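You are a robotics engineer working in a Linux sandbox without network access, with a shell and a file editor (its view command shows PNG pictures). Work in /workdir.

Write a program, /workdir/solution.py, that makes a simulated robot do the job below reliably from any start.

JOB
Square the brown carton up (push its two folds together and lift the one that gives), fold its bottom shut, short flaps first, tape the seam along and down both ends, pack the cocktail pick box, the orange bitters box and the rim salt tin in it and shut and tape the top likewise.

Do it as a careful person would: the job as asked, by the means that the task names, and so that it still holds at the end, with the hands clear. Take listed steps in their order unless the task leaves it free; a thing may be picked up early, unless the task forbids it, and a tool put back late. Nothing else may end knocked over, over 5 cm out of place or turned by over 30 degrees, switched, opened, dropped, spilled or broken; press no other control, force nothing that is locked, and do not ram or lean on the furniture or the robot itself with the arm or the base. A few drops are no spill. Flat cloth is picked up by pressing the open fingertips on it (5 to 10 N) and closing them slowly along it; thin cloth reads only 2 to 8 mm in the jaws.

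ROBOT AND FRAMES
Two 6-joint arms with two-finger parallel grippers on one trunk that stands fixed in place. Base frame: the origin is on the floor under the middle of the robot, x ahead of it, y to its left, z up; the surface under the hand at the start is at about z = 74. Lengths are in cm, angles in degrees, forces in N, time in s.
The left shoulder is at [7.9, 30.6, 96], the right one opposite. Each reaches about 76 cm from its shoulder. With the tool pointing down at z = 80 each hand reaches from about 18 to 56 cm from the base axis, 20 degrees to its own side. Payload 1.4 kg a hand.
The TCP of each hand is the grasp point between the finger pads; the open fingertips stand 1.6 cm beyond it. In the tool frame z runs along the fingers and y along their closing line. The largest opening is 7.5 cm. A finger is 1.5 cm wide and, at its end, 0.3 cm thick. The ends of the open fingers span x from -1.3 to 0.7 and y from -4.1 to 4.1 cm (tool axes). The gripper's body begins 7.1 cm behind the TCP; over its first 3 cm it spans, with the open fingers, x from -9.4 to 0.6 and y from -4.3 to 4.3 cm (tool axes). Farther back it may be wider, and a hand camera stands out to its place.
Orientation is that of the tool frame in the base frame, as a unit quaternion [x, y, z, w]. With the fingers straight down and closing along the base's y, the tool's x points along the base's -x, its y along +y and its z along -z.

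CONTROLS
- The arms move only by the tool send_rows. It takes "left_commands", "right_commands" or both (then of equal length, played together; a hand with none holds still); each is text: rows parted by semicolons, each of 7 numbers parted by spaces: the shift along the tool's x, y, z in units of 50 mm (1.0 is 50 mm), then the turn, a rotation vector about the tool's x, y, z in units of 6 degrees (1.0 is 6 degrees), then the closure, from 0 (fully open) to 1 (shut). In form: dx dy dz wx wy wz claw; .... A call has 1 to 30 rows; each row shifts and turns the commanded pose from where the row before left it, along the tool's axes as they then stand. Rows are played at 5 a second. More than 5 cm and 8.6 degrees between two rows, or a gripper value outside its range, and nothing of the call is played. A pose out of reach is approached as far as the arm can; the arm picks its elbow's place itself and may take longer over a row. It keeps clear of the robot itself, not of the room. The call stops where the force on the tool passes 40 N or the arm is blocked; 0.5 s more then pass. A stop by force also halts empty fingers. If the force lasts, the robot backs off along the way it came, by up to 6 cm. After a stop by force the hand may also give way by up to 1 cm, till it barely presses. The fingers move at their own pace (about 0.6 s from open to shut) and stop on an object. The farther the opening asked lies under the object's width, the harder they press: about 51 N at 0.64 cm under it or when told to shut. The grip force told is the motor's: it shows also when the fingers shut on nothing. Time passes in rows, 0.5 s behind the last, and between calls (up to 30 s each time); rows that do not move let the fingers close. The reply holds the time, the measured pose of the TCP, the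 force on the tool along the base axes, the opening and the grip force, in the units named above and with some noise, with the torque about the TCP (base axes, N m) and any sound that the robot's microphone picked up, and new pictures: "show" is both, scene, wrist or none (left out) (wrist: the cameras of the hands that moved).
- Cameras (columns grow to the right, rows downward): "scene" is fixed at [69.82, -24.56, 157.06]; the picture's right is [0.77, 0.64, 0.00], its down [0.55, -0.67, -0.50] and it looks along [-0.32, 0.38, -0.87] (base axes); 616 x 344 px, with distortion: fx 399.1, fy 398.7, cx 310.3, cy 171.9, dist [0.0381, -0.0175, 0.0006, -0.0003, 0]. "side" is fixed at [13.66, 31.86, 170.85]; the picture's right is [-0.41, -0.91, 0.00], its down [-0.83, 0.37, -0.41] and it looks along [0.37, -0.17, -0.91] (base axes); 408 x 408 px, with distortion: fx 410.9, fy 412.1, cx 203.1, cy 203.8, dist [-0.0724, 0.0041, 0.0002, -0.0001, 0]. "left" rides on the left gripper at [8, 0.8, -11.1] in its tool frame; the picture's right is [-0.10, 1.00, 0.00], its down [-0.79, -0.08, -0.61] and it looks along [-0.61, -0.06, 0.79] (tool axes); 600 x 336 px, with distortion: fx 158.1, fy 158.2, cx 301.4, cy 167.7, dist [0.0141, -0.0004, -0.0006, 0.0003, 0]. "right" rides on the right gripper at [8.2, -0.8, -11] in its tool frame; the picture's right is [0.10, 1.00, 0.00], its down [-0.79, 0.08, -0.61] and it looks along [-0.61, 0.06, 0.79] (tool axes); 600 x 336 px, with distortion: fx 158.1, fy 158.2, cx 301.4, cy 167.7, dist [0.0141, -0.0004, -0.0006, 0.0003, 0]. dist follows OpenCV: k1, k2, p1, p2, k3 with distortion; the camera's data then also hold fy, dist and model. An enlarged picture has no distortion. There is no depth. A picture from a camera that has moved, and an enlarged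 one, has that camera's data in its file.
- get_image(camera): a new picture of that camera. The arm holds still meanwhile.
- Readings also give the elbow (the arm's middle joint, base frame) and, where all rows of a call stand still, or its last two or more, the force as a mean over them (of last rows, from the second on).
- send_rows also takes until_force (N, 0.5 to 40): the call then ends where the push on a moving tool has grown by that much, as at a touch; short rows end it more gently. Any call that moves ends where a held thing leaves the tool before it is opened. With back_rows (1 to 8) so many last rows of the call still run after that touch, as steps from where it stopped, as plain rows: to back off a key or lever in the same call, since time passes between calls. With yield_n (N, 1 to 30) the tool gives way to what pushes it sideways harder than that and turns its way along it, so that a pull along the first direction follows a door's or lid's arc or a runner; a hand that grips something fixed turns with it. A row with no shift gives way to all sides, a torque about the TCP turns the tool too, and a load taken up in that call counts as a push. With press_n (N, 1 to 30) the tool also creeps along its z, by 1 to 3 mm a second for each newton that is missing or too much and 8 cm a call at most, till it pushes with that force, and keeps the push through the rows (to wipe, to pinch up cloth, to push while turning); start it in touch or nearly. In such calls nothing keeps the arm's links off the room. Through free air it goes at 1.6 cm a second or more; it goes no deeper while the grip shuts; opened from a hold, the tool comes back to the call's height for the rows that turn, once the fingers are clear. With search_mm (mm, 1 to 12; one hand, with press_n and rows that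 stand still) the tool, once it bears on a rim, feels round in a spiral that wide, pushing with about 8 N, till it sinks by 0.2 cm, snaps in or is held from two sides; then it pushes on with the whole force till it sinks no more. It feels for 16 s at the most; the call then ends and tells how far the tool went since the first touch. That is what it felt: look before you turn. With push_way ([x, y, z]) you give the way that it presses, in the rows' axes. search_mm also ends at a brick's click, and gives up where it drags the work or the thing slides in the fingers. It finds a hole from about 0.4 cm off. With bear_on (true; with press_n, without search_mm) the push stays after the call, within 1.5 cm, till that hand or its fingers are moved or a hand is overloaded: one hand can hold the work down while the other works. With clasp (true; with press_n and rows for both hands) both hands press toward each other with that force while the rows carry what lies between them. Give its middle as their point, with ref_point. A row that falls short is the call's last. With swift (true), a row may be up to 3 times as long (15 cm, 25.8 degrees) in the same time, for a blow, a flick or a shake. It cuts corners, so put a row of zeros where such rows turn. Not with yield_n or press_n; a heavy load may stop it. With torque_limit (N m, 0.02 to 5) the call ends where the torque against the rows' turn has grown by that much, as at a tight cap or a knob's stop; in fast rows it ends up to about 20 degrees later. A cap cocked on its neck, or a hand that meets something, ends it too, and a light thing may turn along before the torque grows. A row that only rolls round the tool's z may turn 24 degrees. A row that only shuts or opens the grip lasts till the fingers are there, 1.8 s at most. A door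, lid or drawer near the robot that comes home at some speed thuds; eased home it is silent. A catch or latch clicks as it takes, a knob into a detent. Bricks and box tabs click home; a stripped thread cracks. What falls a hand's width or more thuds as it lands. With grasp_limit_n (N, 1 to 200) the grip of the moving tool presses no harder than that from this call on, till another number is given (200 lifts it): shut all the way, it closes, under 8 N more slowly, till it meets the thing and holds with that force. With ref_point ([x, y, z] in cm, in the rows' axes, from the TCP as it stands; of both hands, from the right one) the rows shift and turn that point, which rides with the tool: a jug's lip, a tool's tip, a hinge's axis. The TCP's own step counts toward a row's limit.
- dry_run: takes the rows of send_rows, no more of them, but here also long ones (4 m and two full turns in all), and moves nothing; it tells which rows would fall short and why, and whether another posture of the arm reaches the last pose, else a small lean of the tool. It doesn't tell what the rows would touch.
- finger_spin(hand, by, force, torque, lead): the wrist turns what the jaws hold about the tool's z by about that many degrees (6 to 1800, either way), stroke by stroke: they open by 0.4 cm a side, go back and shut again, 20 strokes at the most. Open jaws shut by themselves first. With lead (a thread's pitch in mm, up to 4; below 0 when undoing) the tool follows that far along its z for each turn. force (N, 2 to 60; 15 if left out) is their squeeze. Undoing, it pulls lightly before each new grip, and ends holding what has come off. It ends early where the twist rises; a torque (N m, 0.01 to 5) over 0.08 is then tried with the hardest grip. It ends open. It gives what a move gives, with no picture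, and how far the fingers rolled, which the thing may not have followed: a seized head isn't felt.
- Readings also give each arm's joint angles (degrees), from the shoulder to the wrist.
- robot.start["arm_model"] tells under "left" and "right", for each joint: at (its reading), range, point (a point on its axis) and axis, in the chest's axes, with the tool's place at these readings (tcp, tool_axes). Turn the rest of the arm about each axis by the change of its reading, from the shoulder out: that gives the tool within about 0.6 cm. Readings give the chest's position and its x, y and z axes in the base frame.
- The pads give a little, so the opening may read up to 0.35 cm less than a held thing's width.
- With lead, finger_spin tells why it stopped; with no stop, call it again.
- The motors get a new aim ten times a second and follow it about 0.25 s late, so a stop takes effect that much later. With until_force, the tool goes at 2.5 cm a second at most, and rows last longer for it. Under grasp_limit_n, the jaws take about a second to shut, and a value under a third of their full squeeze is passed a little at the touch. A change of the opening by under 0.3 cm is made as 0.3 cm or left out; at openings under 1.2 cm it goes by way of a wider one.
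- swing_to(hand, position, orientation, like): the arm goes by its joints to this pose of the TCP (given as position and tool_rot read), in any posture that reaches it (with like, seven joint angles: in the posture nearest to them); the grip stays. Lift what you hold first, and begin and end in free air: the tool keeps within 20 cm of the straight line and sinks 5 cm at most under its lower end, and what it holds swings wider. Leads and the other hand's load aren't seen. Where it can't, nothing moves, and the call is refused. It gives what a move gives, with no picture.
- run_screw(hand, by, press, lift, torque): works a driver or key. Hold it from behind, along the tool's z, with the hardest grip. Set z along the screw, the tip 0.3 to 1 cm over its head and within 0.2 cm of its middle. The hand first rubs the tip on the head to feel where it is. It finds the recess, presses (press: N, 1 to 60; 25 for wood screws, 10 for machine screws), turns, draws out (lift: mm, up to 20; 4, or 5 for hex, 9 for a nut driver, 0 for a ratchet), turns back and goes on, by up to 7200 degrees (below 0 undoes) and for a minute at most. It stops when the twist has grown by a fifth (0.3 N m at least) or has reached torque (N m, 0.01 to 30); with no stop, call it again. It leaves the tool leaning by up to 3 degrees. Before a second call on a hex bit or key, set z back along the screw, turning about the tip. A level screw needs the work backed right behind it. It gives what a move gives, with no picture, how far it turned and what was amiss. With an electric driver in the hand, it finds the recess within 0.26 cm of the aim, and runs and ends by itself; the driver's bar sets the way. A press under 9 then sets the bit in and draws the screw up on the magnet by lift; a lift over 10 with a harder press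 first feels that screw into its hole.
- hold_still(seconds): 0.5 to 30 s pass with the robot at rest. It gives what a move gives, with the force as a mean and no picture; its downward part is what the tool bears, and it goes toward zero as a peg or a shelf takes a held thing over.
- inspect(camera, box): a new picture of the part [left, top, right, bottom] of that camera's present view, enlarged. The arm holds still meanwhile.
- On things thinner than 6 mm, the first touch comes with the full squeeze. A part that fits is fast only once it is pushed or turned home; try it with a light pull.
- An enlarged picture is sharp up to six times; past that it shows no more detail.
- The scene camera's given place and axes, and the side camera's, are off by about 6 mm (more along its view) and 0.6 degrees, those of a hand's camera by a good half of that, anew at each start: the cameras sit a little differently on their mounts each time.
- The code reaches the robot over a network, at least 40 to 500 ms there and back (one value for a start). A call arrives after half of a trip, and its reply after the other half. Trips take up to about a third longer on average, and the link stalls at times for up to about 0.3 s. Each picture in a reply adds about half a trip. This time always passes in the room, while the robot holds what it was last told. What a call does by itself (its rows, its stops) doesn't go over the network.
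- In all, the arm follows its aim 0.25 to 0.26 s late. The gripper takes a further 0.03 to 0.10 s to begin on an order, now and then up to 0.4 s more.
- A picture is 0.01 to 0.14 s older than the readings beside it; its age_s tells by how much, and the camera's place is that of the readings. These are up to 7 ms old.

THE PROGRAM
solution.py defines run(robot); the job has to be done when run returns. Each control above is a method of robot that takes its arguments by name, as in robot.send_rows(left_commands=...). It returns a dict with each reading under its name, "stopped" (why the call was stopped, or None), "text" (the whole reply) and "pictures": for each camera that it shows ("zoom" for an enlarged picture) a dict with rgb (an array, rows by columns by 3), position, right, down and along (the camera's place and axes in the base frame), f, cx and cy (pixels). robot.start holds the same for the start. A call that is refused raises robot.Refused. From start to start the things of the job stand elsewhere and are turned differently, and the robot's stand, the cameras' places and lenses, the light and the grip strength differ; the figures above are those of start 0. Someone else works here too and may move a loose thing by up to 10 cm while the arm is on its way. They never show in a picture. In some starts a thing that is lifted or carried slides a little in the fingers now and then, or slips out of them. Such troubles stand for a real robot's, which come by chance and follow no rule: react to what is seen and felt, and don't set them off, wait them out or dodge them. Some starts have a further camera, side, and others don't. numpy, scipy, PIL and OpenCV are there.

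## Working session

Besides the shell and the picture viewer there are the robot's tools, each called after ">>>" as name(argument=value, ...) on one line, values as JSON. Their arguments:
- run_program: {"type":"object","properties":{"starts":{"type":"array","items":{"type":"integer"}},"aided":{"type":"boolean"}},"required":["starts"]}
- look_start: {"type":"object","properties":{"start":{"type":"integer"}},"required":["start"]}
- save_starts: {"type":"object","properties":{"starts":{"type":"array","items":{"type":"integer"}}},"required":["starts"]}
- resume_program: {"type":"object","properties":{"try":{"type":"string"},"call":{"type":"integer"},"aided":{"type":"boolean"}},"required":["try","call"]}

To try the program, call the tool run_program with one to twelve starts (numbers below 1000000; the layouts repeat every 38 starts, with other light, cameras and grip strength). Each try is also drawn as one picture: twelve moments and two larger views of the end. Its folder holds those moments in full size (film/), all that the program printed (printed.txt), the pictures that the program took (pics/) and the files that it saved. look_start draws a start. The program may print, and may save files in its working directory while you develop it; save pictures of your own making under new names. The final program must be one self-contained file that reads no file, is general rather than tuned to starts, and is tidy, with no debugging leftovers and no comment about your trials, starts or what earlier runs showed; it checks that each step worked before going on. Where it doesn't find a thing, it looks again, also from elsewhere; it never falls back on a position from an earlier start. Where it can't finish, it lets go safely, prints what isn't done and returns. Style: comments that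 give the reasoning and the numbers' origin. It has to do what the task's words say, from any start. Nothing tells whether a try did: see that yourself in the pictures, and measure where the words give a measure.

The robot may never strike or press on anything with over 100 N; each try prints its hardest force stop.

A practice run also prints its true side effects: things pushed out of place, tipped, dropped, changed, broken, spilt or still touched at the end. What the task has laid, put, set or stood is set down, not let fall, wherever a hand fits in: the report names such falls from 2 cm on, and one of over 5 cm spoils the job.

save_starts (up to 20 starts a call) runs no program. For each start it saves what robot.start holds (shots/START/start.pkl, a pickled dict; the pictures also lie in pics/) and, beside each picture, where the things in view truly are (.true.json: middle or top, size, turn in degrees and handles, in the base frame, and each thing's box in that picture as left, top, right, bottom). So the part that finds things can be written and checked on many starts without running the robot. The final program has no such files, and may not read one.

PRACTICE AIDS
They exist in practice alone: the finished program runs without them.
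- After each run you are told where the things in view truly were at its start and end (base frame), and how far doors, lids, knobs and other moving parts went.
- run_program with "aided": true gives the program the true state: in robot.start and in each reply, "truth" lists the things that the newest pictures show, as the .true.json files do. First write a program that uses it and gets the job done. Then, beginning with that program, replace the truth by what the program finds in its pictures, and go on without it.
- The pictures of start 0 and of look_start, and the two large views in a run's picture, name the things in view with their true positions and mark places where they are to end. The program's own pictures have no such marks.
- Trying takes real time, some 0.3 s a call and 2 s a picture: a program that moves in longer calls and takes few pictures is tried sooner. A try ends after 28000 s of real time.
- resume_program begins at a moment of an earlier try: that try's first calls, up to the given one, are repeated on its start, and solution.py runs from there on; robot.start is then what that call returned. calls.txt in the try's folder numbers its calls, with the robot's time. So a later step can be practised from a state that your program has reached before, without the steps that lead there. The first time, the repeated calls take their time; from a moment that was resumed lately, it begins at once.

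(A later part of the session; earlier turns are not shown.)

```bash
cd /workdir && cat src/e_paths.py src/f_rig.py src/g_bench.py
```

```text
# ---------------------------------------------------------------- paths

class Trouble(Exception):
    """A step cannot be done or has not worked."""


def gap_between(a, radii_a, b, radii_b):
    square = dot(a, a)[..., :, None] + dot(b, b)[..., None, :] - 2 * a @ np.swapaxes(b, -1, -2)
    return (np.sqrt(np.abs(square)) - radii_a[:, None] - radii_b).min((-1, -2))


def own_gap(body, balls):
    """The room between an arm's far end and the trunk, its own upper arm and its forearm."""
    def part(first, last):
        mine = (body.part >= first) & (body.part <= last)
        return balls[..., mine, :], body.radii[mine]

    far, radii = part(2, 8)
    return np.minimum.reduce([(gaps(far, TRUNK) - radii).min(-1) - .4, gap_between(*part(0, 1), *part(3, 8)) - 1.6,
                              gap_between(*part(2, 2), *part(5, 8)) + 1.5])


def stride(a, b, degrees=2.):
    return np.linspace(a, b, 2 + int(np.abs((b - a) * (1, 1, 1, .6, .6, .5)).max() / degrees))


def route(start, goal, room, wanted, random):
    """A list of postures from start to goal along which room(q) keeps up to what is wanted.

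    Two random trees are grown toward each other, and the path is then shortened.
    """
    ends = np.array([start, goal])
    at_ends = np.minimum(room(ends), wanted) - .15

    def free(a, b):
        """The part of the straight way from a to b that is free. Near a tight end, less room will do."""
        q = stride(a, b)
        need = np.minimum(wanted, (at_ends + .08 * np.maximum(norm(q[:, None] - ends) - 4, 0)).min(1))
        blocked = np.flatnonzero(room(q) < need)
        return (q[max(blocked[0] - 2, 0)], False) if len(blocked) else (b, True)

    def grow(tree, target):
        branch = min(tree, key=lambda branch: norm(branch[-1] - target))
        reached, arrived = free(branch[-1], target)
        if arrived or norm(reached - branch[-1]) > 3:
            tree.append(branch + [reached])
        return arrived

    trees = [[start]], [[goal]]
    for turn in range(500):
        mine, other = trees[::-1] if turn % 2 else trees
        if turn:
            near = mine[random.integers(len(mine))][-1]
            grow(mine, np.clip(near + random.normal(0, 25, 6) - (0, 10, 10, 0, 0, 0), LOW + 9, HIGH - 9))
        if grow(other, mine[-1][-1]):
            break
    else:
        return None
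    path = trees[0][-1] + trees[1][-1][-2::-1]
    for _ in range(40 * (len(path) > 2)):
        if len(path) > 2:
            i, j = sorted(random.choice(len(path) - 1, 2, replace=False))
            a, b = [path[k] + random.random() * (path[k + 1] - path[k]) for k in (i, j)]
            if free(path[i], path[j + 1])[1]:
                path[i + 1:j + 1] = []
            elif free(a, b)[1]:
                path[i + 1:j + 1] = [a, b]
    return path


# ---------------------------------------------------------------- the robot

class Blocked(Trouble):
    """A move was cut short."""


class Rig:
    """The robot, commanded by true postures and by the forces that its hands are to exert."""

    def __init__(self, robot):
        self.robot, self.reply, self.heard = robot, robot.start, ""
        self.arms = {hand: Arm(hand, FAULTS) for hand in HANDS}
        self.seats = {camera: np.zeros(6) for camera in ("scene", "side") if camera in robot.start["pictures"]}
        self.width = {hand: WIDE for hand in HANDS}
        self.command, self.aim = {}, {}
        self.take_up()

    def read(self, hand):
        """The motors' angles."""
        turn = Rotation.from_quat(self.reply[hand + "_tool_rot"]).as_matrix()
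        return Arm(hand).joints(pose(self.reply[hand + "_position"], turn))

    def posture(self, hand):
        return self.read(hand) + self.arms[hand].misreading(self.read(hand))

    def tool(self, hand):
        return self.arms[hand].tool(self.posture(hand))

    def opening(self, hand):
        return self.reply[hand + "_width"]

    def take_up(self, hands=HANDS):
        """After a stop, the robot's commanded pose is where the hand is."""
        for hand in hands:
            self.command[hand], self.aim[hand] = self.read(hand), self.posture(hand)

    def recalibrate(self, faults, seats):
        self.arms, self.seats = {hand: Arm(hand, faults[hand]) for hand in HANDS}, seats
        self.aim = {hand: self.posture(hand) for hand in HANDS}

    def view(self, camera, reply=None):
        picture = (reply or self.robot.get_image(camera=camera))["pictures"][camera]
        stance = {hand: (self.read(hand), self.opening(hand)) for hand in HANDS}
        return View(camera, picture, stance).settle(self.arms, self.seats)

    def move(self, paths, speed=8., loads=None, widths=None, rest=1, **options):
        """Take the hands through their postures in step, at up to speed cm/s, then rest for some rows.

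        loads gives a hand's (point on the tool, force) pairs, and widths its opening; forces and
        openings may differ from posture to posture. The soft joints are led by what they will give.
        """
        commands, openings, effort = {}, {}, 0
        for hand, q in paths.items():
            arm, q = self.arms[hand], np.array(q)
            torques = arm.torques(q, [(6, *load) for load in (loads or {}).get(hand, ())])
            motors = q - arm.misreading(q) + torques * (SOFTNESS + arm.flex)
            commands[hand] = np.vstack([self.command[hand], np.clip(motors, LOW + 1, HIGH - 1)])
            openings[hand] = np.append(self.width[hand], np.zeros(len(q)) + (widths or {}).get(hand, self.width[hand]))
            # A degree at the shoulder moves the hand by about 0.6 cm, one at the wrist by about 0.3 cm.
            swing = np.abs(np.diff(commands[hand], axis=0))
            travel = norm(np.diff(place(arm.tool(commands[hand])), axis=0))
            effort = np.maximum(effort, np.maximum(travel, norm(swing * (.6, .6, .45, .35, .35, .3))))
            self.aim[hand], self.width[hand] = q[-1], openings[hand][-1]
        counts = np.ceil(effort * 5 / speed + 1e-6).astype(int)
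        times = np.concatenate([[0]] + [k + np.arange(1, n + 1) / n for k, n in enumerate(counts)] + [[len(counts)] * rest])
        rows = {}
        for hand, motors in commands.items():
            table = np.column_stack([np.interp(times, np.arange(len(motors)), c) for c in (*motors.T, openings[hand])])
            tools = Arm(hand).tool(table[:, :6])
            steps = inv(tools[:-1]) @ tools[1:]
            rows[hand] = np.column_stack([place(steps) / 5, rotvec(steps) / 6, np.clip(1 - table[1:, 6] / WIDE, 0, 1)])
            self.command[hand] = motors[-1]
        self.play(rows, options)

    def play(self, rows, options):
        rows = halved(rows)
        for first in range(0, max(map(len, rows.values())), 30):
            text = {hand + "_commands": ";".join(" ".join(f"{v:.6f}" for v in row) for row in table[first:first + 30])
                    for hand, table in rows.items()}
            self.reply = self.robot.send_rows(**text, **options)
            self.heard += str(self.reply.get("heard", ""))
            reasons = [value for key, value in self.reply.items() if value and (key == "stopped" or "out of reach" in key)]
            if reasons:
                self.take_up(rows)
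                raise Blocked(str(reasons[0]))


def halved(rows):
    """The rows, with each that is longer than the robot allows (5 cm, 8.6 degrees) cut in two."""
    long = np.any([(norm(table[:, :3]) > .98) | (norm(table[:, 3:6]) > 1.4) for table in rows.values()], 0)
    if not long.any():
        return rows
    result = {}
    for hand, table in rows.items():
        table = np.repeat(np.where(long[:, None], table * ([.5] * 6 + [1]), table), 1 + long, 0)
        second = np.cumsum(1 + long)[long] - 1
        table[second, :3] = Rotation.from_rotvec(-6 * table[second, 3:6], degrees=True).apply(table[second, :3])
        result[hand] = table
    return halved(result)


# ---------------------------------------------------------------- the workbench

# Drawn back over their shoulders, the arms hide little of the table.
PARKED = vec(-8, -25, 112, 62, 0, 0)
# The room that a ball likes to have: little at a fingertip, whose place is known best.
ROOM = np.concatenate([np.full((PART_OF < 4).sum(), 2.), np.clip(.3 + .1 * norm(HAND[:, :3] - TIP), 0, 1.5)])
ENOUGH = .2  # the least share of the room and the leeway it likes with which a move is made


def aligned_to(x, z):
    """The turn that takes a tool's x and z to these directions."""
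    return pose(r=np.column_stack([x, np.cross(z, x), z]))


DOWN = aligned_to(-EX, -EZ)


def table_of(steps):
    """A list over steps of poses over options, as one table [option, step]."""
    return np.stack(np.broadcast_arrays(*steps), -3).reshape(-1, len(steps), 4, 4)


class Stroke:
    """The ways in which a hand might do its part of a step, in the frame of the thing it works on.

    tools[option, step] are the hand's poses, and for each step there is the thing's model, the
    jaws' opening and the force that the point touch exerts. So many balls of each finger as
    touching says may meet the thing and the table. liking ranks options that all have room.
    """

    def __init__(self, tools, scenes, widths=0., forces=(0, 0, 0), touch=TIP, touching=2, liking=0., cargo=NOTHING):
        options, steps = tools.shape[:2]
        self.widths, self.forces = np.zeros(steps) + widths, np.zeros((steps, 3)) + forces
        self.scenes, self.touch, self.cargo = scenes, touch, cargo
        self.shy = np.ones(len(RADII) + len(cargo), bool)
        self.shy[len(RADII):] = False
        for finger in (6, 7):
            self.shy[np.flatnonzero(PART_OF == finger)[:touching]] = False
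        mine = np.flatnonzero(PART_OF >= 4)
        merit = np.ones(options)
        for step in np.random.default_rng(0).permutation(steps):
            left = merit > ENOUGH
            room = gaps(at(tools[left, step], hand_balls(self.widths[step])), scenes[step]) - HAND[:, 3]
            merit[left] = np.minimum(merit[left], (room / ROOM[mine])[:, self.shy[mine]].min(1))
        keep = merit > ENOUGH
        self.tools, self.merit, self.liking = tools[keep], merit[keep], (np.zeros(options) + liking)[keep]


class Plan:
    """One option of a stroke, for one arm, with the thing in the given frame (or frames, step by step)."""

    def __init__(self, hand, stroke, option, frames, merit, balls):
        self.hand, self.stroke, self.tools, self.merit = hand, stroke, stroke.tools[option], merit
        self.frames = np.broadcast_to(frames, self.tools.shape)
        self.liking, self.balls, self.radii = stroke.liking[option], balls, np.append(RADII, stroke.cargo[:, 3])


def best_pair(plans, others):
    """The best two plans, for different hands, that can be played together, and their merit."""
    best = -1, -1, ()
    if plans and others:
        balls = np.array([other.balls for other in others], np.float32)
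        merits, likings = np.array([(other.merit, other.liking) for other in others]).T
        for plan in plans:
            hopeful = np.flatnonzero(np.minimum(plan.merit, merits) + plan.liking + likings > best[0] + .02)
            if len(hopeful):
                apart = gap_between(np.float32(plan.balls), plan.radii, balls[hopeful], others[0].radii).min(1)
                merit = np.minimum(np.minimum(plan.merit, merits[hopeful]), (apart - 1) / 2.5)
                score = np.where(merit > ENOUGH, merit + plan.liking + likings[hopeful], -1)
                if score.max() > best[0]:
                    best = score.max(), merit[score.argmax()], (plan, others[hopeful[score.argmax()]])
    return best[1:]


class Bench:
    """What stands where, and how the hands move among it."""

    def __init__(self, rig):
        self.rig, self.random = rig, np.random.default_rng(0)
        self.poses, self.models, self.walls, self.off_table = {}, dict(MODELS), [], []
        self.cargo = {hand: NOTHING for hand in HANDS}
        self.folds = dict(opening=2, upper=OPEN, lower=OPEN)

    def solids(self, *left_out):
        return [part for name, t in self.poses.items() if name not in left_out for part in moved(t, self.models[name])]

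    def body(self, hand):
        return Body(self.rig.arms[hand], self.rig.opening(hand), self.cargo[hand])

    def plans(self, hand, stroke, frames, things=(CARTON,), most=120):
        """The stroke's options that the arm can follow, best first. The things are those it works with."""
        arm = self.rig.arms[hand]
        frames = np.broadcast_to(frames, stroke.tools.shape[1:])
        some = np.unique(np.linspace(0, len(frames) - 1, 6).round().astype(int))
        options = np.arange(len(stroke.tools))
        for step in some[[0, -1]]:
            options = options[arm.leeway(arm.joints(frames[step] @ stroke.tools[options, step])) > 8 * ENOUGH]
        q = arm.joints(frames @ stroke.tools[options])
        merit = np.minimum(stroke.merit[options], arm.leeway(q).min(1) / 8)
        merit[(np.abs(np.diff(q, axis=1)) > 40).any((1, 2))] = 0
        picks = np.argsort(-merit - stroke.liking[options] - .3 * self.random.random(len(q)))
        picks = picks[merit[picks] > ENOUGH][:most]
        if not len(picks):
            return []
        q, options = q[picks], options[picks]
        forces = (frames[:, :3, :3] @ stroke.forces[..., None])[..., 0]
        led = q + arm.torques(q, [(6, stroke.touch, forces)]) * (SOFTNESS + arm.flex)
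        body = Body(arm, stroke.widths[some], stroke.cargo)
        balls = body.balls(q[:, some])
        room = gaps(balls, self.solids(*things) + self.walls + CEILING)
        room[..., stroke.shy] = np.minimum(room, balls[..., 2] - TABLE)[..., stroke.shy]
        for i in {0, len(some) // 2, len(some) - 1}:
            thing = moved(frames[some[i]], stroke.scenes[some[i]])
            room[:, i, body.part < 4] = np.minimum(room[:, i, body.part < 4], gaps(balls[:, i, body.part < 4], thing))
        room = (room - body.radii) / np.append(ROOM, np.ones(len(stroke.cargo)))
        merit = np.minimum.reduce([merit[picks], (arm.leeway(led).min(1) + 3) / 8, room[..., body.part > 0].min((1, 2)),
                                   own_gap(body, balls).min(1) / 2.5])
        return [Plan(hand, stroke, options[i], frames, merit[i], balls[i])
                for i in np.argsort(-merit - stroke.liking[options]) if merit[i] > ENOUGH]

    def room(self, hand):
        """The function that tells how much room the arm has in a posture."""
        body, other = self.body(hand), self.body(OTHER[hand])
        there, solids = other.balls(self.rig.aim[OTHER[hand]]), self.solids() + self.walls + TABLE_TOP + CEILING

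        def room(q):
            balls = body.balls(q)
            return np.minimum.reduce([(gaps(balls, solids) - body.radii)[..., body.part > 0].min(-1), own_gap(body, balls) + 1,
                                      gap_between(balls, body.radii, there, other.radii)])
        return room

    def go(self, hand, goal, speed=22., wanted=3.):
        if np.abs(goal - self.rig.aim[hand]).max() < .05:
            return
        path = route(self.rig.aim[hand], goal, self.room(hand), wanted, self.random)
        if path is None:
            raise Trouble(f"the {hand} arm finds no free way")
        self.rig.move({hand: np.repeat(path[1:], 2, 0)}, speed)  # a row's pause at each bend

    def grip(self, widths, **options):
        widths = {hand: width for hand, width in widths.items() if abs(width - self.rig.width[hand]) > .01}
        if widths:
            self.rig.move({hand: [self.rig.aim[hand]] for hand in widths}, widths=widths, rest=4, **options)

    def postures(self, plan):
        return self.rig.arms[plan.hand].joints(plan.frames @ plan.tools)

    def stand_by(self, hand, plan=None):
        """Draw the arm back, out of the plan's way, with its camera toward the carton as far as may be."""
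        toward = angle(*(place(self.poses[CARTON]) - MOUNT[hand])[1::-1])
        turns = np.arange(0, 130, 10) * (1 if hand == LEFT else -1)
        q = PARKED + np.outer(toward - PARKED[0] + turns, np.eye(6)[0])
        body, room = self.body(hand), self.room(hand)(q)
        if plan:
            room = np.minimum(room, gap_between(body.balls(q)[:, None], body.radii, plan.balls, plan.radii).min(1) / 2)
        self.go(hand, q[np.minimum(room, 3.5).argmax()])

    def ready(self, *plans):
        """Bring the hands to the beginnings of their plans, and an idle hand out of the way."""
        self.grip({plan.hand: plan.stroke.widths[0] for plan in plans if plan.stroke.widths[0] < self.rig.width[plan.hand]})
        first = plans[0]
        other = self.body(OTHER[first.hand])
        if gap_between(first.balls, first.radii, other.balls(self.rig.aim[other.arm.hand]), other.radii).min() < 5:
            self.stand_by(other.arm.hand, first)
        for plan in plans:
            self.go(plan.hand, self.postures(plan)[0])
        self.grip({plan.hand: plan.stroke.widths[0] for plan in plans})

    def play(self, plans, first=1, last=None, speed=5., **options):
        """Play the plans' steps from first to before last, forward or backward."""
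        part = slice(first, last, -1 if last is not None and 0 <= last < first else 1)
        forces = {plan: (plan.frames[:, :3, :3] @ plan.stroke.forces[..., None])[part, :, 0] for plan in plans}
        self.rig.move({plan.hand: self.postures(plan)[part] for plan in plans}, speed,
                      {plan.hand: [(plan.stroke.touch, forces[plan])] for plan in plans},
                      {plan.hand: plan.stroke.widths[part] for plan in plans}, **options)
```

```bash
cd /workdir && cat src/i_carton.py src/j_square.py dev/t15.py dev/lib.py dev/hook.py
```

```text
# ---------------------------------------------------------------- keeping track of the carton

def set_carton(bench, frame=None, **folds):
    """Note where the carton is and how it is folded (the arguments of carton_model)."""
    bench.folds.update(folds)
    bench.models[CARTON] = carton_model(**bench.folds)
    if frame is not None:
        bench.poses[CARTON] = frame


def pictures(bench):
    return [bench.rig.view(camera) for camera in (*bench.rig.seats, *HANDS)]


def look(bench, flaps=(), skew=1.):
    """Find the carton anew, with the angles of these upper flaps; skew is the doubt about its squareness."""
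    views, others = pictures(bench), bench.solids(CARTON)
    frame, (opening, upper, lower) = bench.poses[CARTON], bench.folds.values()
    spread = [2, 2, 8, skew] + [10 if i in flaps else .01 for i in range(4)]

    def fitted(frame):
        x, share, count = fit(lambda x: moved(slid(frame, x), carton_model(opening + x[3], upper + x[4:], lower)),
                              spread, views, others)
        return share * (count > 40), slid(frame, x), x

    results = [fitted(frame)]
    if results[0][0] < .6:
        level = pose(r=frame[:3, :3])
        results += [fitted(guess @ level) for guess in
                    guesses(moved(level, bench.models[CARTON]), views, place(frame), 14, range(-40, 41, 8), others)]
    share, frame, x = max(results, key=lambda result: result[0])
    note('look', share, len(results), place(frame) - place(bench.poses[CARTON]), x[2:], cerr(frame, opening + x[3]))
    if share < .35:
        raise Trouble("the carton does not look as it should")
    set_carton(bench, frame, opening=opening + x[3], upper=upper + x[4:])
    return views


def lowest(frames, points):
    return at(frames, points)[..., 2].min(-1)


def spots(bench, frame, turns):
    """Places where the carton, level as in this frame and turned by the turns, stands free; the nearest first."""
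    x, y, turn = choices(range(20, 63, 3), range(-45, 46, 3), turns)
    frames = shift(x, y, frame[2, 3]) @ rz(turn) @ pose(r=frame[:3, :3])
    frames = frames[np.argsort(norm(place(frames) - place(frame)) + np.abs(wrap(turn)) / 8)]
    frames = frames[gaps(at(frames, edge_points(bench.models[CARTON][:4])[::4]), bench.off_table).min(1) > 0]
    return frames[carton_room(bench, frames) > 2]


def carton_room(bench, frames):
    return gaps(at(frames, edge_points(bench.models[CARTON])[::5]), bench.solids(CARTON) + bench.walls + TRUNK).min(-1)


def best_of(candidates, judges, good=.85):
    """The candidate whose worst merit is highest, or the first that is good, and that merit."""
    best, judges = (None, ENOUGH), list(judges)
    for candidate in candidates:
        worst = 1
        for judge in judges:
            worst = min(worst, judge(candidate))
            if worst <= best[1]:
                judges.insert(0, judges.pop(judges.index(judge)))  # it is likely to turn down the next one too
                break
        else:
            best = candidate, worst
            if worst >= good:
                break
    return best


def best_plan(bench, stroke, frames, hands=HANDS, **options):
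    """The merit of the best plan for either hand, and that plan, in a tuple."""
    plans = [plan for hand in hands for plan in bench.plans(hand, stroke, frames, **options)[:1]]
    best = max(plans, key=lambda plan: plan.merit + plan.liking, default=None)
    return (best.merit, (best,)) if best else (-1, ())


def both_plans(bench, strokes, frames, most=60):
    """The merit of the best plans for the left and the right hand's stroke, and those plans."""
    right = bench.plans(RIGHT, strokes[1], frames, most=most)
    return best_pair(right and bench.plans(LEFT, strokes[0], frames, most=most), right)


def begin(bench, planner, what, **doubts):
    """Bring the hands to the carton, and see that it has stayed put meanwhile. Returns their plans."""
    for _ in range(4):
        frame = bench.poses[CARTON]
        merit, plans = planner(frame)
        if not plans:
            raise Trouble(f"the hands cannot get at the carton to {what}")
        note(what, merit, [plan.hand for plan in plans])
        bench.ready(*plans)
        look(bench, **doubts)
        change = bench.poses[CARTON] @ inv(frame)
        if max(norm(place(change @ t) - place(t)) for _, t in moved(frame, bench.models[CARTON])) < 1.2:
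            for plan in plans:
                plan.frames = change @ plan.frames
            return plans
    raise Trouble("the carton does not stay put")


# ---------------------------------------------------------------- carrying the carton

def tips_at(x, y, z, turn):
    """The tool, turned so, with the fingertips at that point."""
    return shift(x, y, z) @ turn @ pose(-TIP)


def pinch(bench, wall):
    """Shut fingertips press the middle of a wall with 6 N, their whole edge on it, so that it cannot swivel."""
    around, tilt, flip = choices(range(0, 360, 15), (38, 50, 65, 80), (0, 180))
    turn = rx(around) @ ry(-tilt) @ rz(90 + flip) @ DOWN
    off, frame = np.array([2.5] + 10 * [.35] + [2.5]), wall_frame(wall, bench.folds["opening"])
    return Stroke(table_of([frame @ tips_at(-gap, 0, 0, turn) for gap in off]), len(off) * [bench.models[CARTON]],
                  forces=np.outer(6 * (off < 1), frame[:3, 0]))


def carrier(bench):
    """The planner for carrying the carton, as it is now folded, between both hands from one frame to another."""
    pinches, points = [pinch(bench, wall) for wall in range(4)], edge_points(bench.models[CARTON])

    def plan(start, goal):
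        way = np.concatenate([[start], between(start, goal, 7)])
        for height in (2, 8):
            lifted = shift(0, 0, TABLE + height - lowest(way, points)) @ way
            if carton_room(bench, lifted).min() > min(1.5, carton_room(bench, start) - .1):
                frames = np.concatenate([[start, start], lifted, [shift(0, 0, -.15) @ goal] * 2])
                # Only walls that stand upright all the way can be held.
                upright = [wall for wall in range(4) if np.abs((way @ wall_frame(wall))[:, 2, 0]).max() < .4]
                return max([both_plans(bench, (pinches[wall], pinches[wall - 2]), frames) for wall in upright],
                           key=lambda result: result[0], default=(-1, ()))
        return -1, ()
    return plan


def carry(bench, goal):
    plan = carrier(bench)
    plans = begin(bench, lambda frame: plan(frame, goal), "carry it")
    bench.play(plans, 0, 2, speed=4)
    bench.play(plans, 2, -2, speed=8)
    bench.play(plans, -2, -1, speed=4)
    set_carton(bench, shift(0, 0, .15) @ plans[0].frames[-1])
    bench.play(plans, -1, speed=4)
    look(bench)


# ---------------------------------------------------------------- squaring up
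# These strokes are laid out on the table under the carton's lower long wall, with y along the
# flat carton. Its left fold lies on the table; the right one stands 0.6 cm off it, and gives.

OPENINGS = (20, 35, 50, 70, 90, 105, 120, 135, 150, 135, 120, 105, 90)
RIGHT_CREASE = vec(0, -10.5, THICK)


@functools.cache
def squeeze(hand):
    """Feel for the table, push on the fold with 15 N, lift the right one, and follow the folds as they near.

    The creases spring back by a third, so the carton is pressed past square, to their stop at 135 degrees.
    """
    steps = [(2, 0, (11.8, 3), (-26.9, 3)), (2, 0, (11.5, -.4), (-26.7, -.4)), (2, 0, (11.4, .4), (-26.7, .7)),
             (2, 0, (11.2, 0), (-26, .7)), (2, 6, (11.2, 0), (-25.3, .7)), (2, 15, (11.2, 0), (-25.3, .7)),
             (12, 15, (11.2, 0), (-25.3, 3.7))]
    for opening, force in zip(OPENINGS, (8, 6, 4, 3, 3, 3, 3, 3, 3, 1, 0, 0, 0)):
        left = RIGHT_CREASE + at(rx(max(opening - 90, 0)), 21 * EY) + (0, .4, .1)
        right = RIGHT_CREASE + at(rx(-min(opening, 90)), -15 * EY) + (0, -.2, -.1)
        steps.append((min(opening, 135), force, left[1:], right[1:]))
    steps.append((90, 0, (13.5, 2), (-14, 17)))
    side = 1 if hand == LEFT else -1
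    yaw, pitch, tilt, flip = choices((-20, 0, 20), range(-45, 46, 15), (33, 42), (0, 180))
    tools, scenes, forces = [], [], []
    for opening, force, *tips in steps:
        mine, other = np.array(tips)[::side]
        lean = tilt + (hand == LEFT) * min(opening, 90) / 12
        tools.append(inv(LYING) @ tips_at(0, *mine, rz(yaw) @ ry(pitch) @ rx(-side * lean) @ rz(flip) @ DOWN))
        rocked = pose(RIGHT_CREASE) @ rx(max(opening - 90, 0)) @ pose(-RIGHT_CREASE)
        scenes.append(moved(inv(LYING) @ rocked @ LYING, carton_model(opening)))
        forces.append(force * unit(vec(0, *(other - mine))) @ LYING[:3, :3])
    return Stroke(table_of(tools), scenes, forces=forces, touching=4,
                  liking=-np.abs(yaw) / 150 - np.abs(pitch) / 150 - (tilt - 33) / 100)


@functools.cache
def drag():
    """Both open fingertips press on the flat carton, and take it along."""
    x, y, yaw, pitch = choices((0, 4, 8), (-12, -7.5, -3, 2), range(0, 360, 20), (-15, 0, 20, 40))
    heights = np.array([3.5] + 8 * [1.1] + [3.5])
    return Stroke(table_of([inv(LYING) @ tips_at(x, y, z, rz(yaw) @ ry(-pitch) @ DOWN) for z in heights]),
                  len(heights) * [carton_model(2)], 7., np.outer(-8 * (heights < 2), LYING[2, :3]),
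                  liking=-np.hypot(x, y + 7.5) / 50 - np.abs(pitch) / 200)


def square_up(bench):
    def squeezing(frame):
        merit, plans = both_plans(bench, [squeeze(hand) for hand in HANDS], frame)
        room = gaps(at(frame, edge_points(carton_model(45) + carton_model())), bench.solids(CARTON) + TRUNK).min()
        return min(merit + sum(plan.liking for plan in plans), room / 1.5), plans

    def dragging(start, goal):
        way = between(start, goal, 7)
        if carton_room(bench, way).min() < min(1, carton_room(bench, start) - .1):
            return -1, ()
        return best_plan(bench, drag(), np.concatenate([[start, start], way, [goal]]), most=40)

    for height in (0, .2, -.2, .1, .35, -.1):
        for _ in range(3):
            frame = bench.poses[CARTON]
            merit = squeezing(frame)[0]
            if merit > .6:
                break
            goal, better = best_of(spots(bench, frame, range(-60, 61, 10)),
                                   [lambda goal: squeezing(goal)[0], lambda goal: dragging(frame, goal)[0]])
            note('slide', merit, better, place(frame), goal is not None and place(goal))
            if goal is None or better < merit + .15:
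                break
            plans = begin(bench, lambda start: dragging(start, goal), "slide it")
            bench.play(plans, 0, 2, speed=4)
            bench.play(plans, 2)
            set_carton(bench, plans[0].frames[-1])
            look(bench)
        plans = begin(bench, squeezing, "square it up")
        if opened(bench, plans, height):
            break
    else:
        raise Trouble("neither fold of the carton gives")
    farthest = 8 + OPENINGS.index(150)
    bench.play(plans, 7, farthest)
    bench.rig.robot.hold_still(seconds=8)  # the creases set with time
    bench.play(plans, farthest)
    set_carton(bench, opening=90)
    look(bench, skew=10)


def opened(bench, plans, height):
    """Push the folds together and lift the right one, with its fingertips so much higher than usual."""
    def tips():
        return np.array([at(bench.rig.tool(hand), TIP) for hand in HANDS])

    bench.play(plans, 0, 2, speed=4, rest=2)
    for plan, tip, extra in zip(plans, tips(), (0, height)):
        plan.frames = shift(0, 0, np.clip(tip[2] - TABLE, -.3, .8) + extra) @ plan.frames
    note('table', tips()[:, 2] - TABLE)
    bench.play(plans, 2, 6, speed=4)
    before = tips()
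    bench.play(plans, 6, 7, speed=4)
    note('gave', norm(np.subtract(*before)), norm(np.subtract(*tips())), ctruth())
    if norm(np.subtract(*tips())) < norm(np.subtract(*before)) - .7:
        return True
    bench.play(plans, 5, 1, speed=4)
    bench.play(plans, 0, 1)
    look(bench)
    return False
from lib import *
import lib
for n in ALL[int(sys.argv[1])::2]:
    b=dry(n);t0=time.time();L=[];lib.note=lambda *a:L.append(' '.join('%.2f'%x if isinstance(x,float) else str(x) for x in a))
    try:
        square_up(b)
    except Trouble as e: L.append(repr(e))
    print(n,*L,'%.0fs'%(time.time()-t0),sep=' | ',flush=True)
import glob as _g,os,sys,time
os.environ['OMP_NUM_THREADS']='1';os.environ['OPENBLAS_NUM_THREADS']='1'
from common import truth,start,save,grid,loadpic,ortho,pickle,json,glob
for _f in sorted(_g.glob('/workdir/src/*.py')): exec(compile(open(_f).read(),_f,'exec'))
np.set_printoptions(precision=2,suppress=True,linewidth=200)
class Fake:
    def __init__(s,n): s.start=start(n)
FLAT=moved(LYING,carton_model(2))
def trueposes(T):
    P={};T=dict(T)
    if 'red tape gun' in T: T['tape gun']=T['red tape gun']
    if 'brown carton back wall' in T:
        c=T['brown carton back wall'];a=c['axis'];yaw=T['brown carton']['yaw']+90 if 'brown carton' in T else angle(-a[1],-a[0])
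        P[CARTON]=shift(*c['centre'][:2],74)@rz(yaw)@shift(0,15,0)
    for k in MODELS:
        if k in T: P[k]=pose(T[k]['centre'])@rz(T[k]['yaw']+90*(k=='tape gun board'))
    return P
def show(v,model,others=(),sc=1.5,reach=.4):
    im=cv2.resize(v.rgb.clip(0,255).astype(np.uint8),None,fx=sc,fy=sc,interpolation=cv2.INTER_CUBIC)
    o=Outline(v,model,others);a=o.pixels.copy();o.match(reach)
    for p,q,f,s in zip(a,o.pixels,o.found,o.scale):
        ok=f and norm(p-q)/s<.2
        cv2.circle(im,tuple(np.int32((p+.5)*sc).tolist()),1,(0,255,0) if ok else (255,0,255),-1)
    return im
class _U(pickle.Unpickler):
    def persistent_load(s,k): return globals().get(k)
def load(f): return _U(open(sorted(glob.glob('/workdir/runs/'+f))[-1],'rb')).load()
def views(run):
    V=load(run+'/views.pkl')
    for v in V:
        v.rgb=v.rgb.astype(np.float32);soft=cv2.GaussianBlur(v.rgb,(0,0),.8)+6;v.chroma=-1.5*np.diff(soft)/soft.sum(-1,keepdims=True)
    return V
def note(*a): print(*a)
def sv(n):
    D,poses,faults,seats,T,E=pickle.load(open(f'/tmp/sv{n}.pkl','rb'));V=[]
    for d in D: v=View.__new__(View);v.__dict__.update(d);v.stance={h:s[::2] for h,s in v.stance.items()};V.append(v)
    b=Bench(Rig(Fake(n%38)));b.rig.recalibrate({h:np.delete(f,12) for h,f in faults.items()},seats);b.poses=poses;b.models[CARTON]=FLAT
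    return b,V,T,E
def crop(v,P,half,size=300,model=None):
    u=v.project(P);r=half*v.focus[0]/dot(P-place(v.eye),v.eye[:3,2]);k=size/2/r
    M=np.array([[k,0,size/2-k*u[0]],[0,k,size/2-k*u[1]]]);im=cv2.warpAffine(v.rgb.clip(0,255).astype(np.uint8),M,(size,size),flags=cv2.INTER_CUBIC)
    for sh,t in model or []:
        if not hasattr(sh,'points'): sh=Shape(sh.half,CARD,sh.round)
        for p in v.project(at(t,sh.points)): cv2.circle(im,tuple(np.int32(np.round(M@[*p,1])).tolist()),1,(0,255,255),-1)
    return im
ALL=(0,7,13,17,21,22,12,16,3,9,28,35)
def bench(n):
    P,W,O,F=pickle.load(open(f'/workdir/dev/b{n}.pkl','rb'));b=Bench(Rig(Fake(n)));b.rig.recalibrate(F,b.rig.seats)
    b.poses=P;b.models[CARTON]=FLAT;b.walls=[(Shape(h),t) for h,t in W];b.off_table=[(Shape(h),t) for h,t in O];b.rig.aim={h:PARKED for h in HANDS}
    return b
class Dummy:
    def hold_still(s,**k): pass
def dry(n):
    """bench whose moves only update the aims"""
    global look
    b=bench(n);r=b.rig;r.robot=Dummy();set_carton(b,b.poses[CARTON]@LYING)
    def move(paths,speed=8,loads=None,widths=None,rest=1,**o):
        for h,q in paths.items(): r.aim[h]=np.array(q)[-1];r.width[h]=float(np.ravel((widths or {}).get(h,r.width[h]))[-1])
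    r.move=move;r.opening=lambda h:r.width[h];r.posture=lambda h:r.aim[h]
    G=globals();G['look']=lambda *a,**k:None;G['opened']=lambda *a:True
    return b


# ================= dev hook
import pickle, base64, traceback, time as _time, sys as _sys, io as _io
np.set_printoptions(precision=1, suppress=True, linewidth=220)
_LOG = []
class Spy:
    def __init__(s, robot, n=0):
        s.r, s.n, s.start, s.Refused, s.truth, s.now, s.calls = robot, n, robot.start, robot.Refused, {}, {}, []
        s.take(robot.start)
    def take(s, r):
        s.now = {t['name']: t for t in r.get('truth', [])}; s.truth.update(s.now)
    def __getattr__(s, k):
        f = getattr(s.r, k)
        def g(**kw):
            s.n += 1
            r = f(**kw); s.take(r)
            s.calls.append((s.n, k, {a: b for a, b in r.items() if a not in ('pictures', 'text')}))
            if r.get('heard'): note('   heard', r['heard'])
            return r
        return g
def note(*a):
    _LOG.append('%d ' % SPY.n + ' '.join('%.2f' % x if isinstance(x, float) else str(x) for x in a))
def ctruth():
    T = SPY.now
    a = lambda k: '%d' % round(T['brown carton ' + k]['now']) if 'brown carton ' + k in T else '-'
    c = T.get('brown carton', {})
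    return ' '.join(str(x) for x in ['|C', *c.get('centre', []), 'y', c.get('yaw'), 't', c.get('tilt'), 'W', a('left wall'), 'b', *[a(k + ' bottom flap') for k in ('left', 'right', 'front', 'back')], 't', *[a(k + ' top flap') for k in ('left', 'right', 'front', 'back')]])
class _P(pickle.Pickler):
    def persistent_id(s, o):
        if isinstance(o, Spy): return 'SPY'
        if isinstance(o, type) and globals().get(o.__name__) is o and o.__module__ == __name__: return o.__name__
class _U(pickle.Unpickler):
    def persistent_load(s, k): return globals()[k]
def dumps(o):
    b = _io.BytesIO(); _P(b).dump(o); return b.getvalue()
def loads(b): return _U(_io.BytesIO(b)).load()
def checkpoint(bench, name):
    note('== checkpoint', name); open(f'cp_{name}_{SPY.n}.pkl', 'wb').write(dumps(bench))
def zoom(bench, cam, P, half):
    v = bench.rig.view(cam); u, w = v.project(np.array(P, float)); r = half * v.focus[0] / norm(P - place(v.eye)); H, W = v.rgb.shape[:2]
    SPY.inspect(camera=cam, box=[int(max(u - r, 0)), int(max(w - r, 0)), int(min(u + r, W)), int(min(w + r, H))])
VIEWS = []
_view = Rig.view
def view_(s, *a, **k):
    v = _view(s, *a, **k); v.call = SPY.n; v.truth = dict(SPY.now); VIEWS.append(v); return v
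Rig.view = view_
def run(robot):
    global SPY
    SPY = Spy(robot, CALL)
    try:
        if STATE:
            bench = loads(base64.b64decode(STATE))
        else:
            bench = Bench(Rig(SPY))
        main(bench)
    except Exception:
        note('FAIL', ' < '.join('%s:%d' % (f.name, f.lineno) for f in traceback.extract_tb(_sys.exc_info()[2])[:0:-1]), repr(_sys.exc_info()[1]))
    finally:
        for v in VIEWS: v.rgb = v.rgb.astype(np.float16); v.chroma = None
        open('views.pkl', 'wb').write(dumps(VIEWS)); open('end.pkl', 'wb').write(dumps(bench))
        open('log.txt', 'w').write('\n'.join(_LOG) + '\n'); pickle.dump((SPY.calls, SPY.truth), open('calls.pkl', 'wb'))
def cerr(frame, opening):
    T = SPY.now; W = np.array([place(frame @ wall_frame(i, opening)) for i in range(4)]); out = []
    for k in ('brown carton', 'brown carton back wall', 'brown carton left wall', 'brown carton right wall'):
        if k in T: d = W - T[k]['centre']; out.append(d[norm(d).argmin()])
    return 'err %s %.1f ' % (np.mean(out, 0), norm(np.array(out)).max()) + ctruth() if out else ''
```

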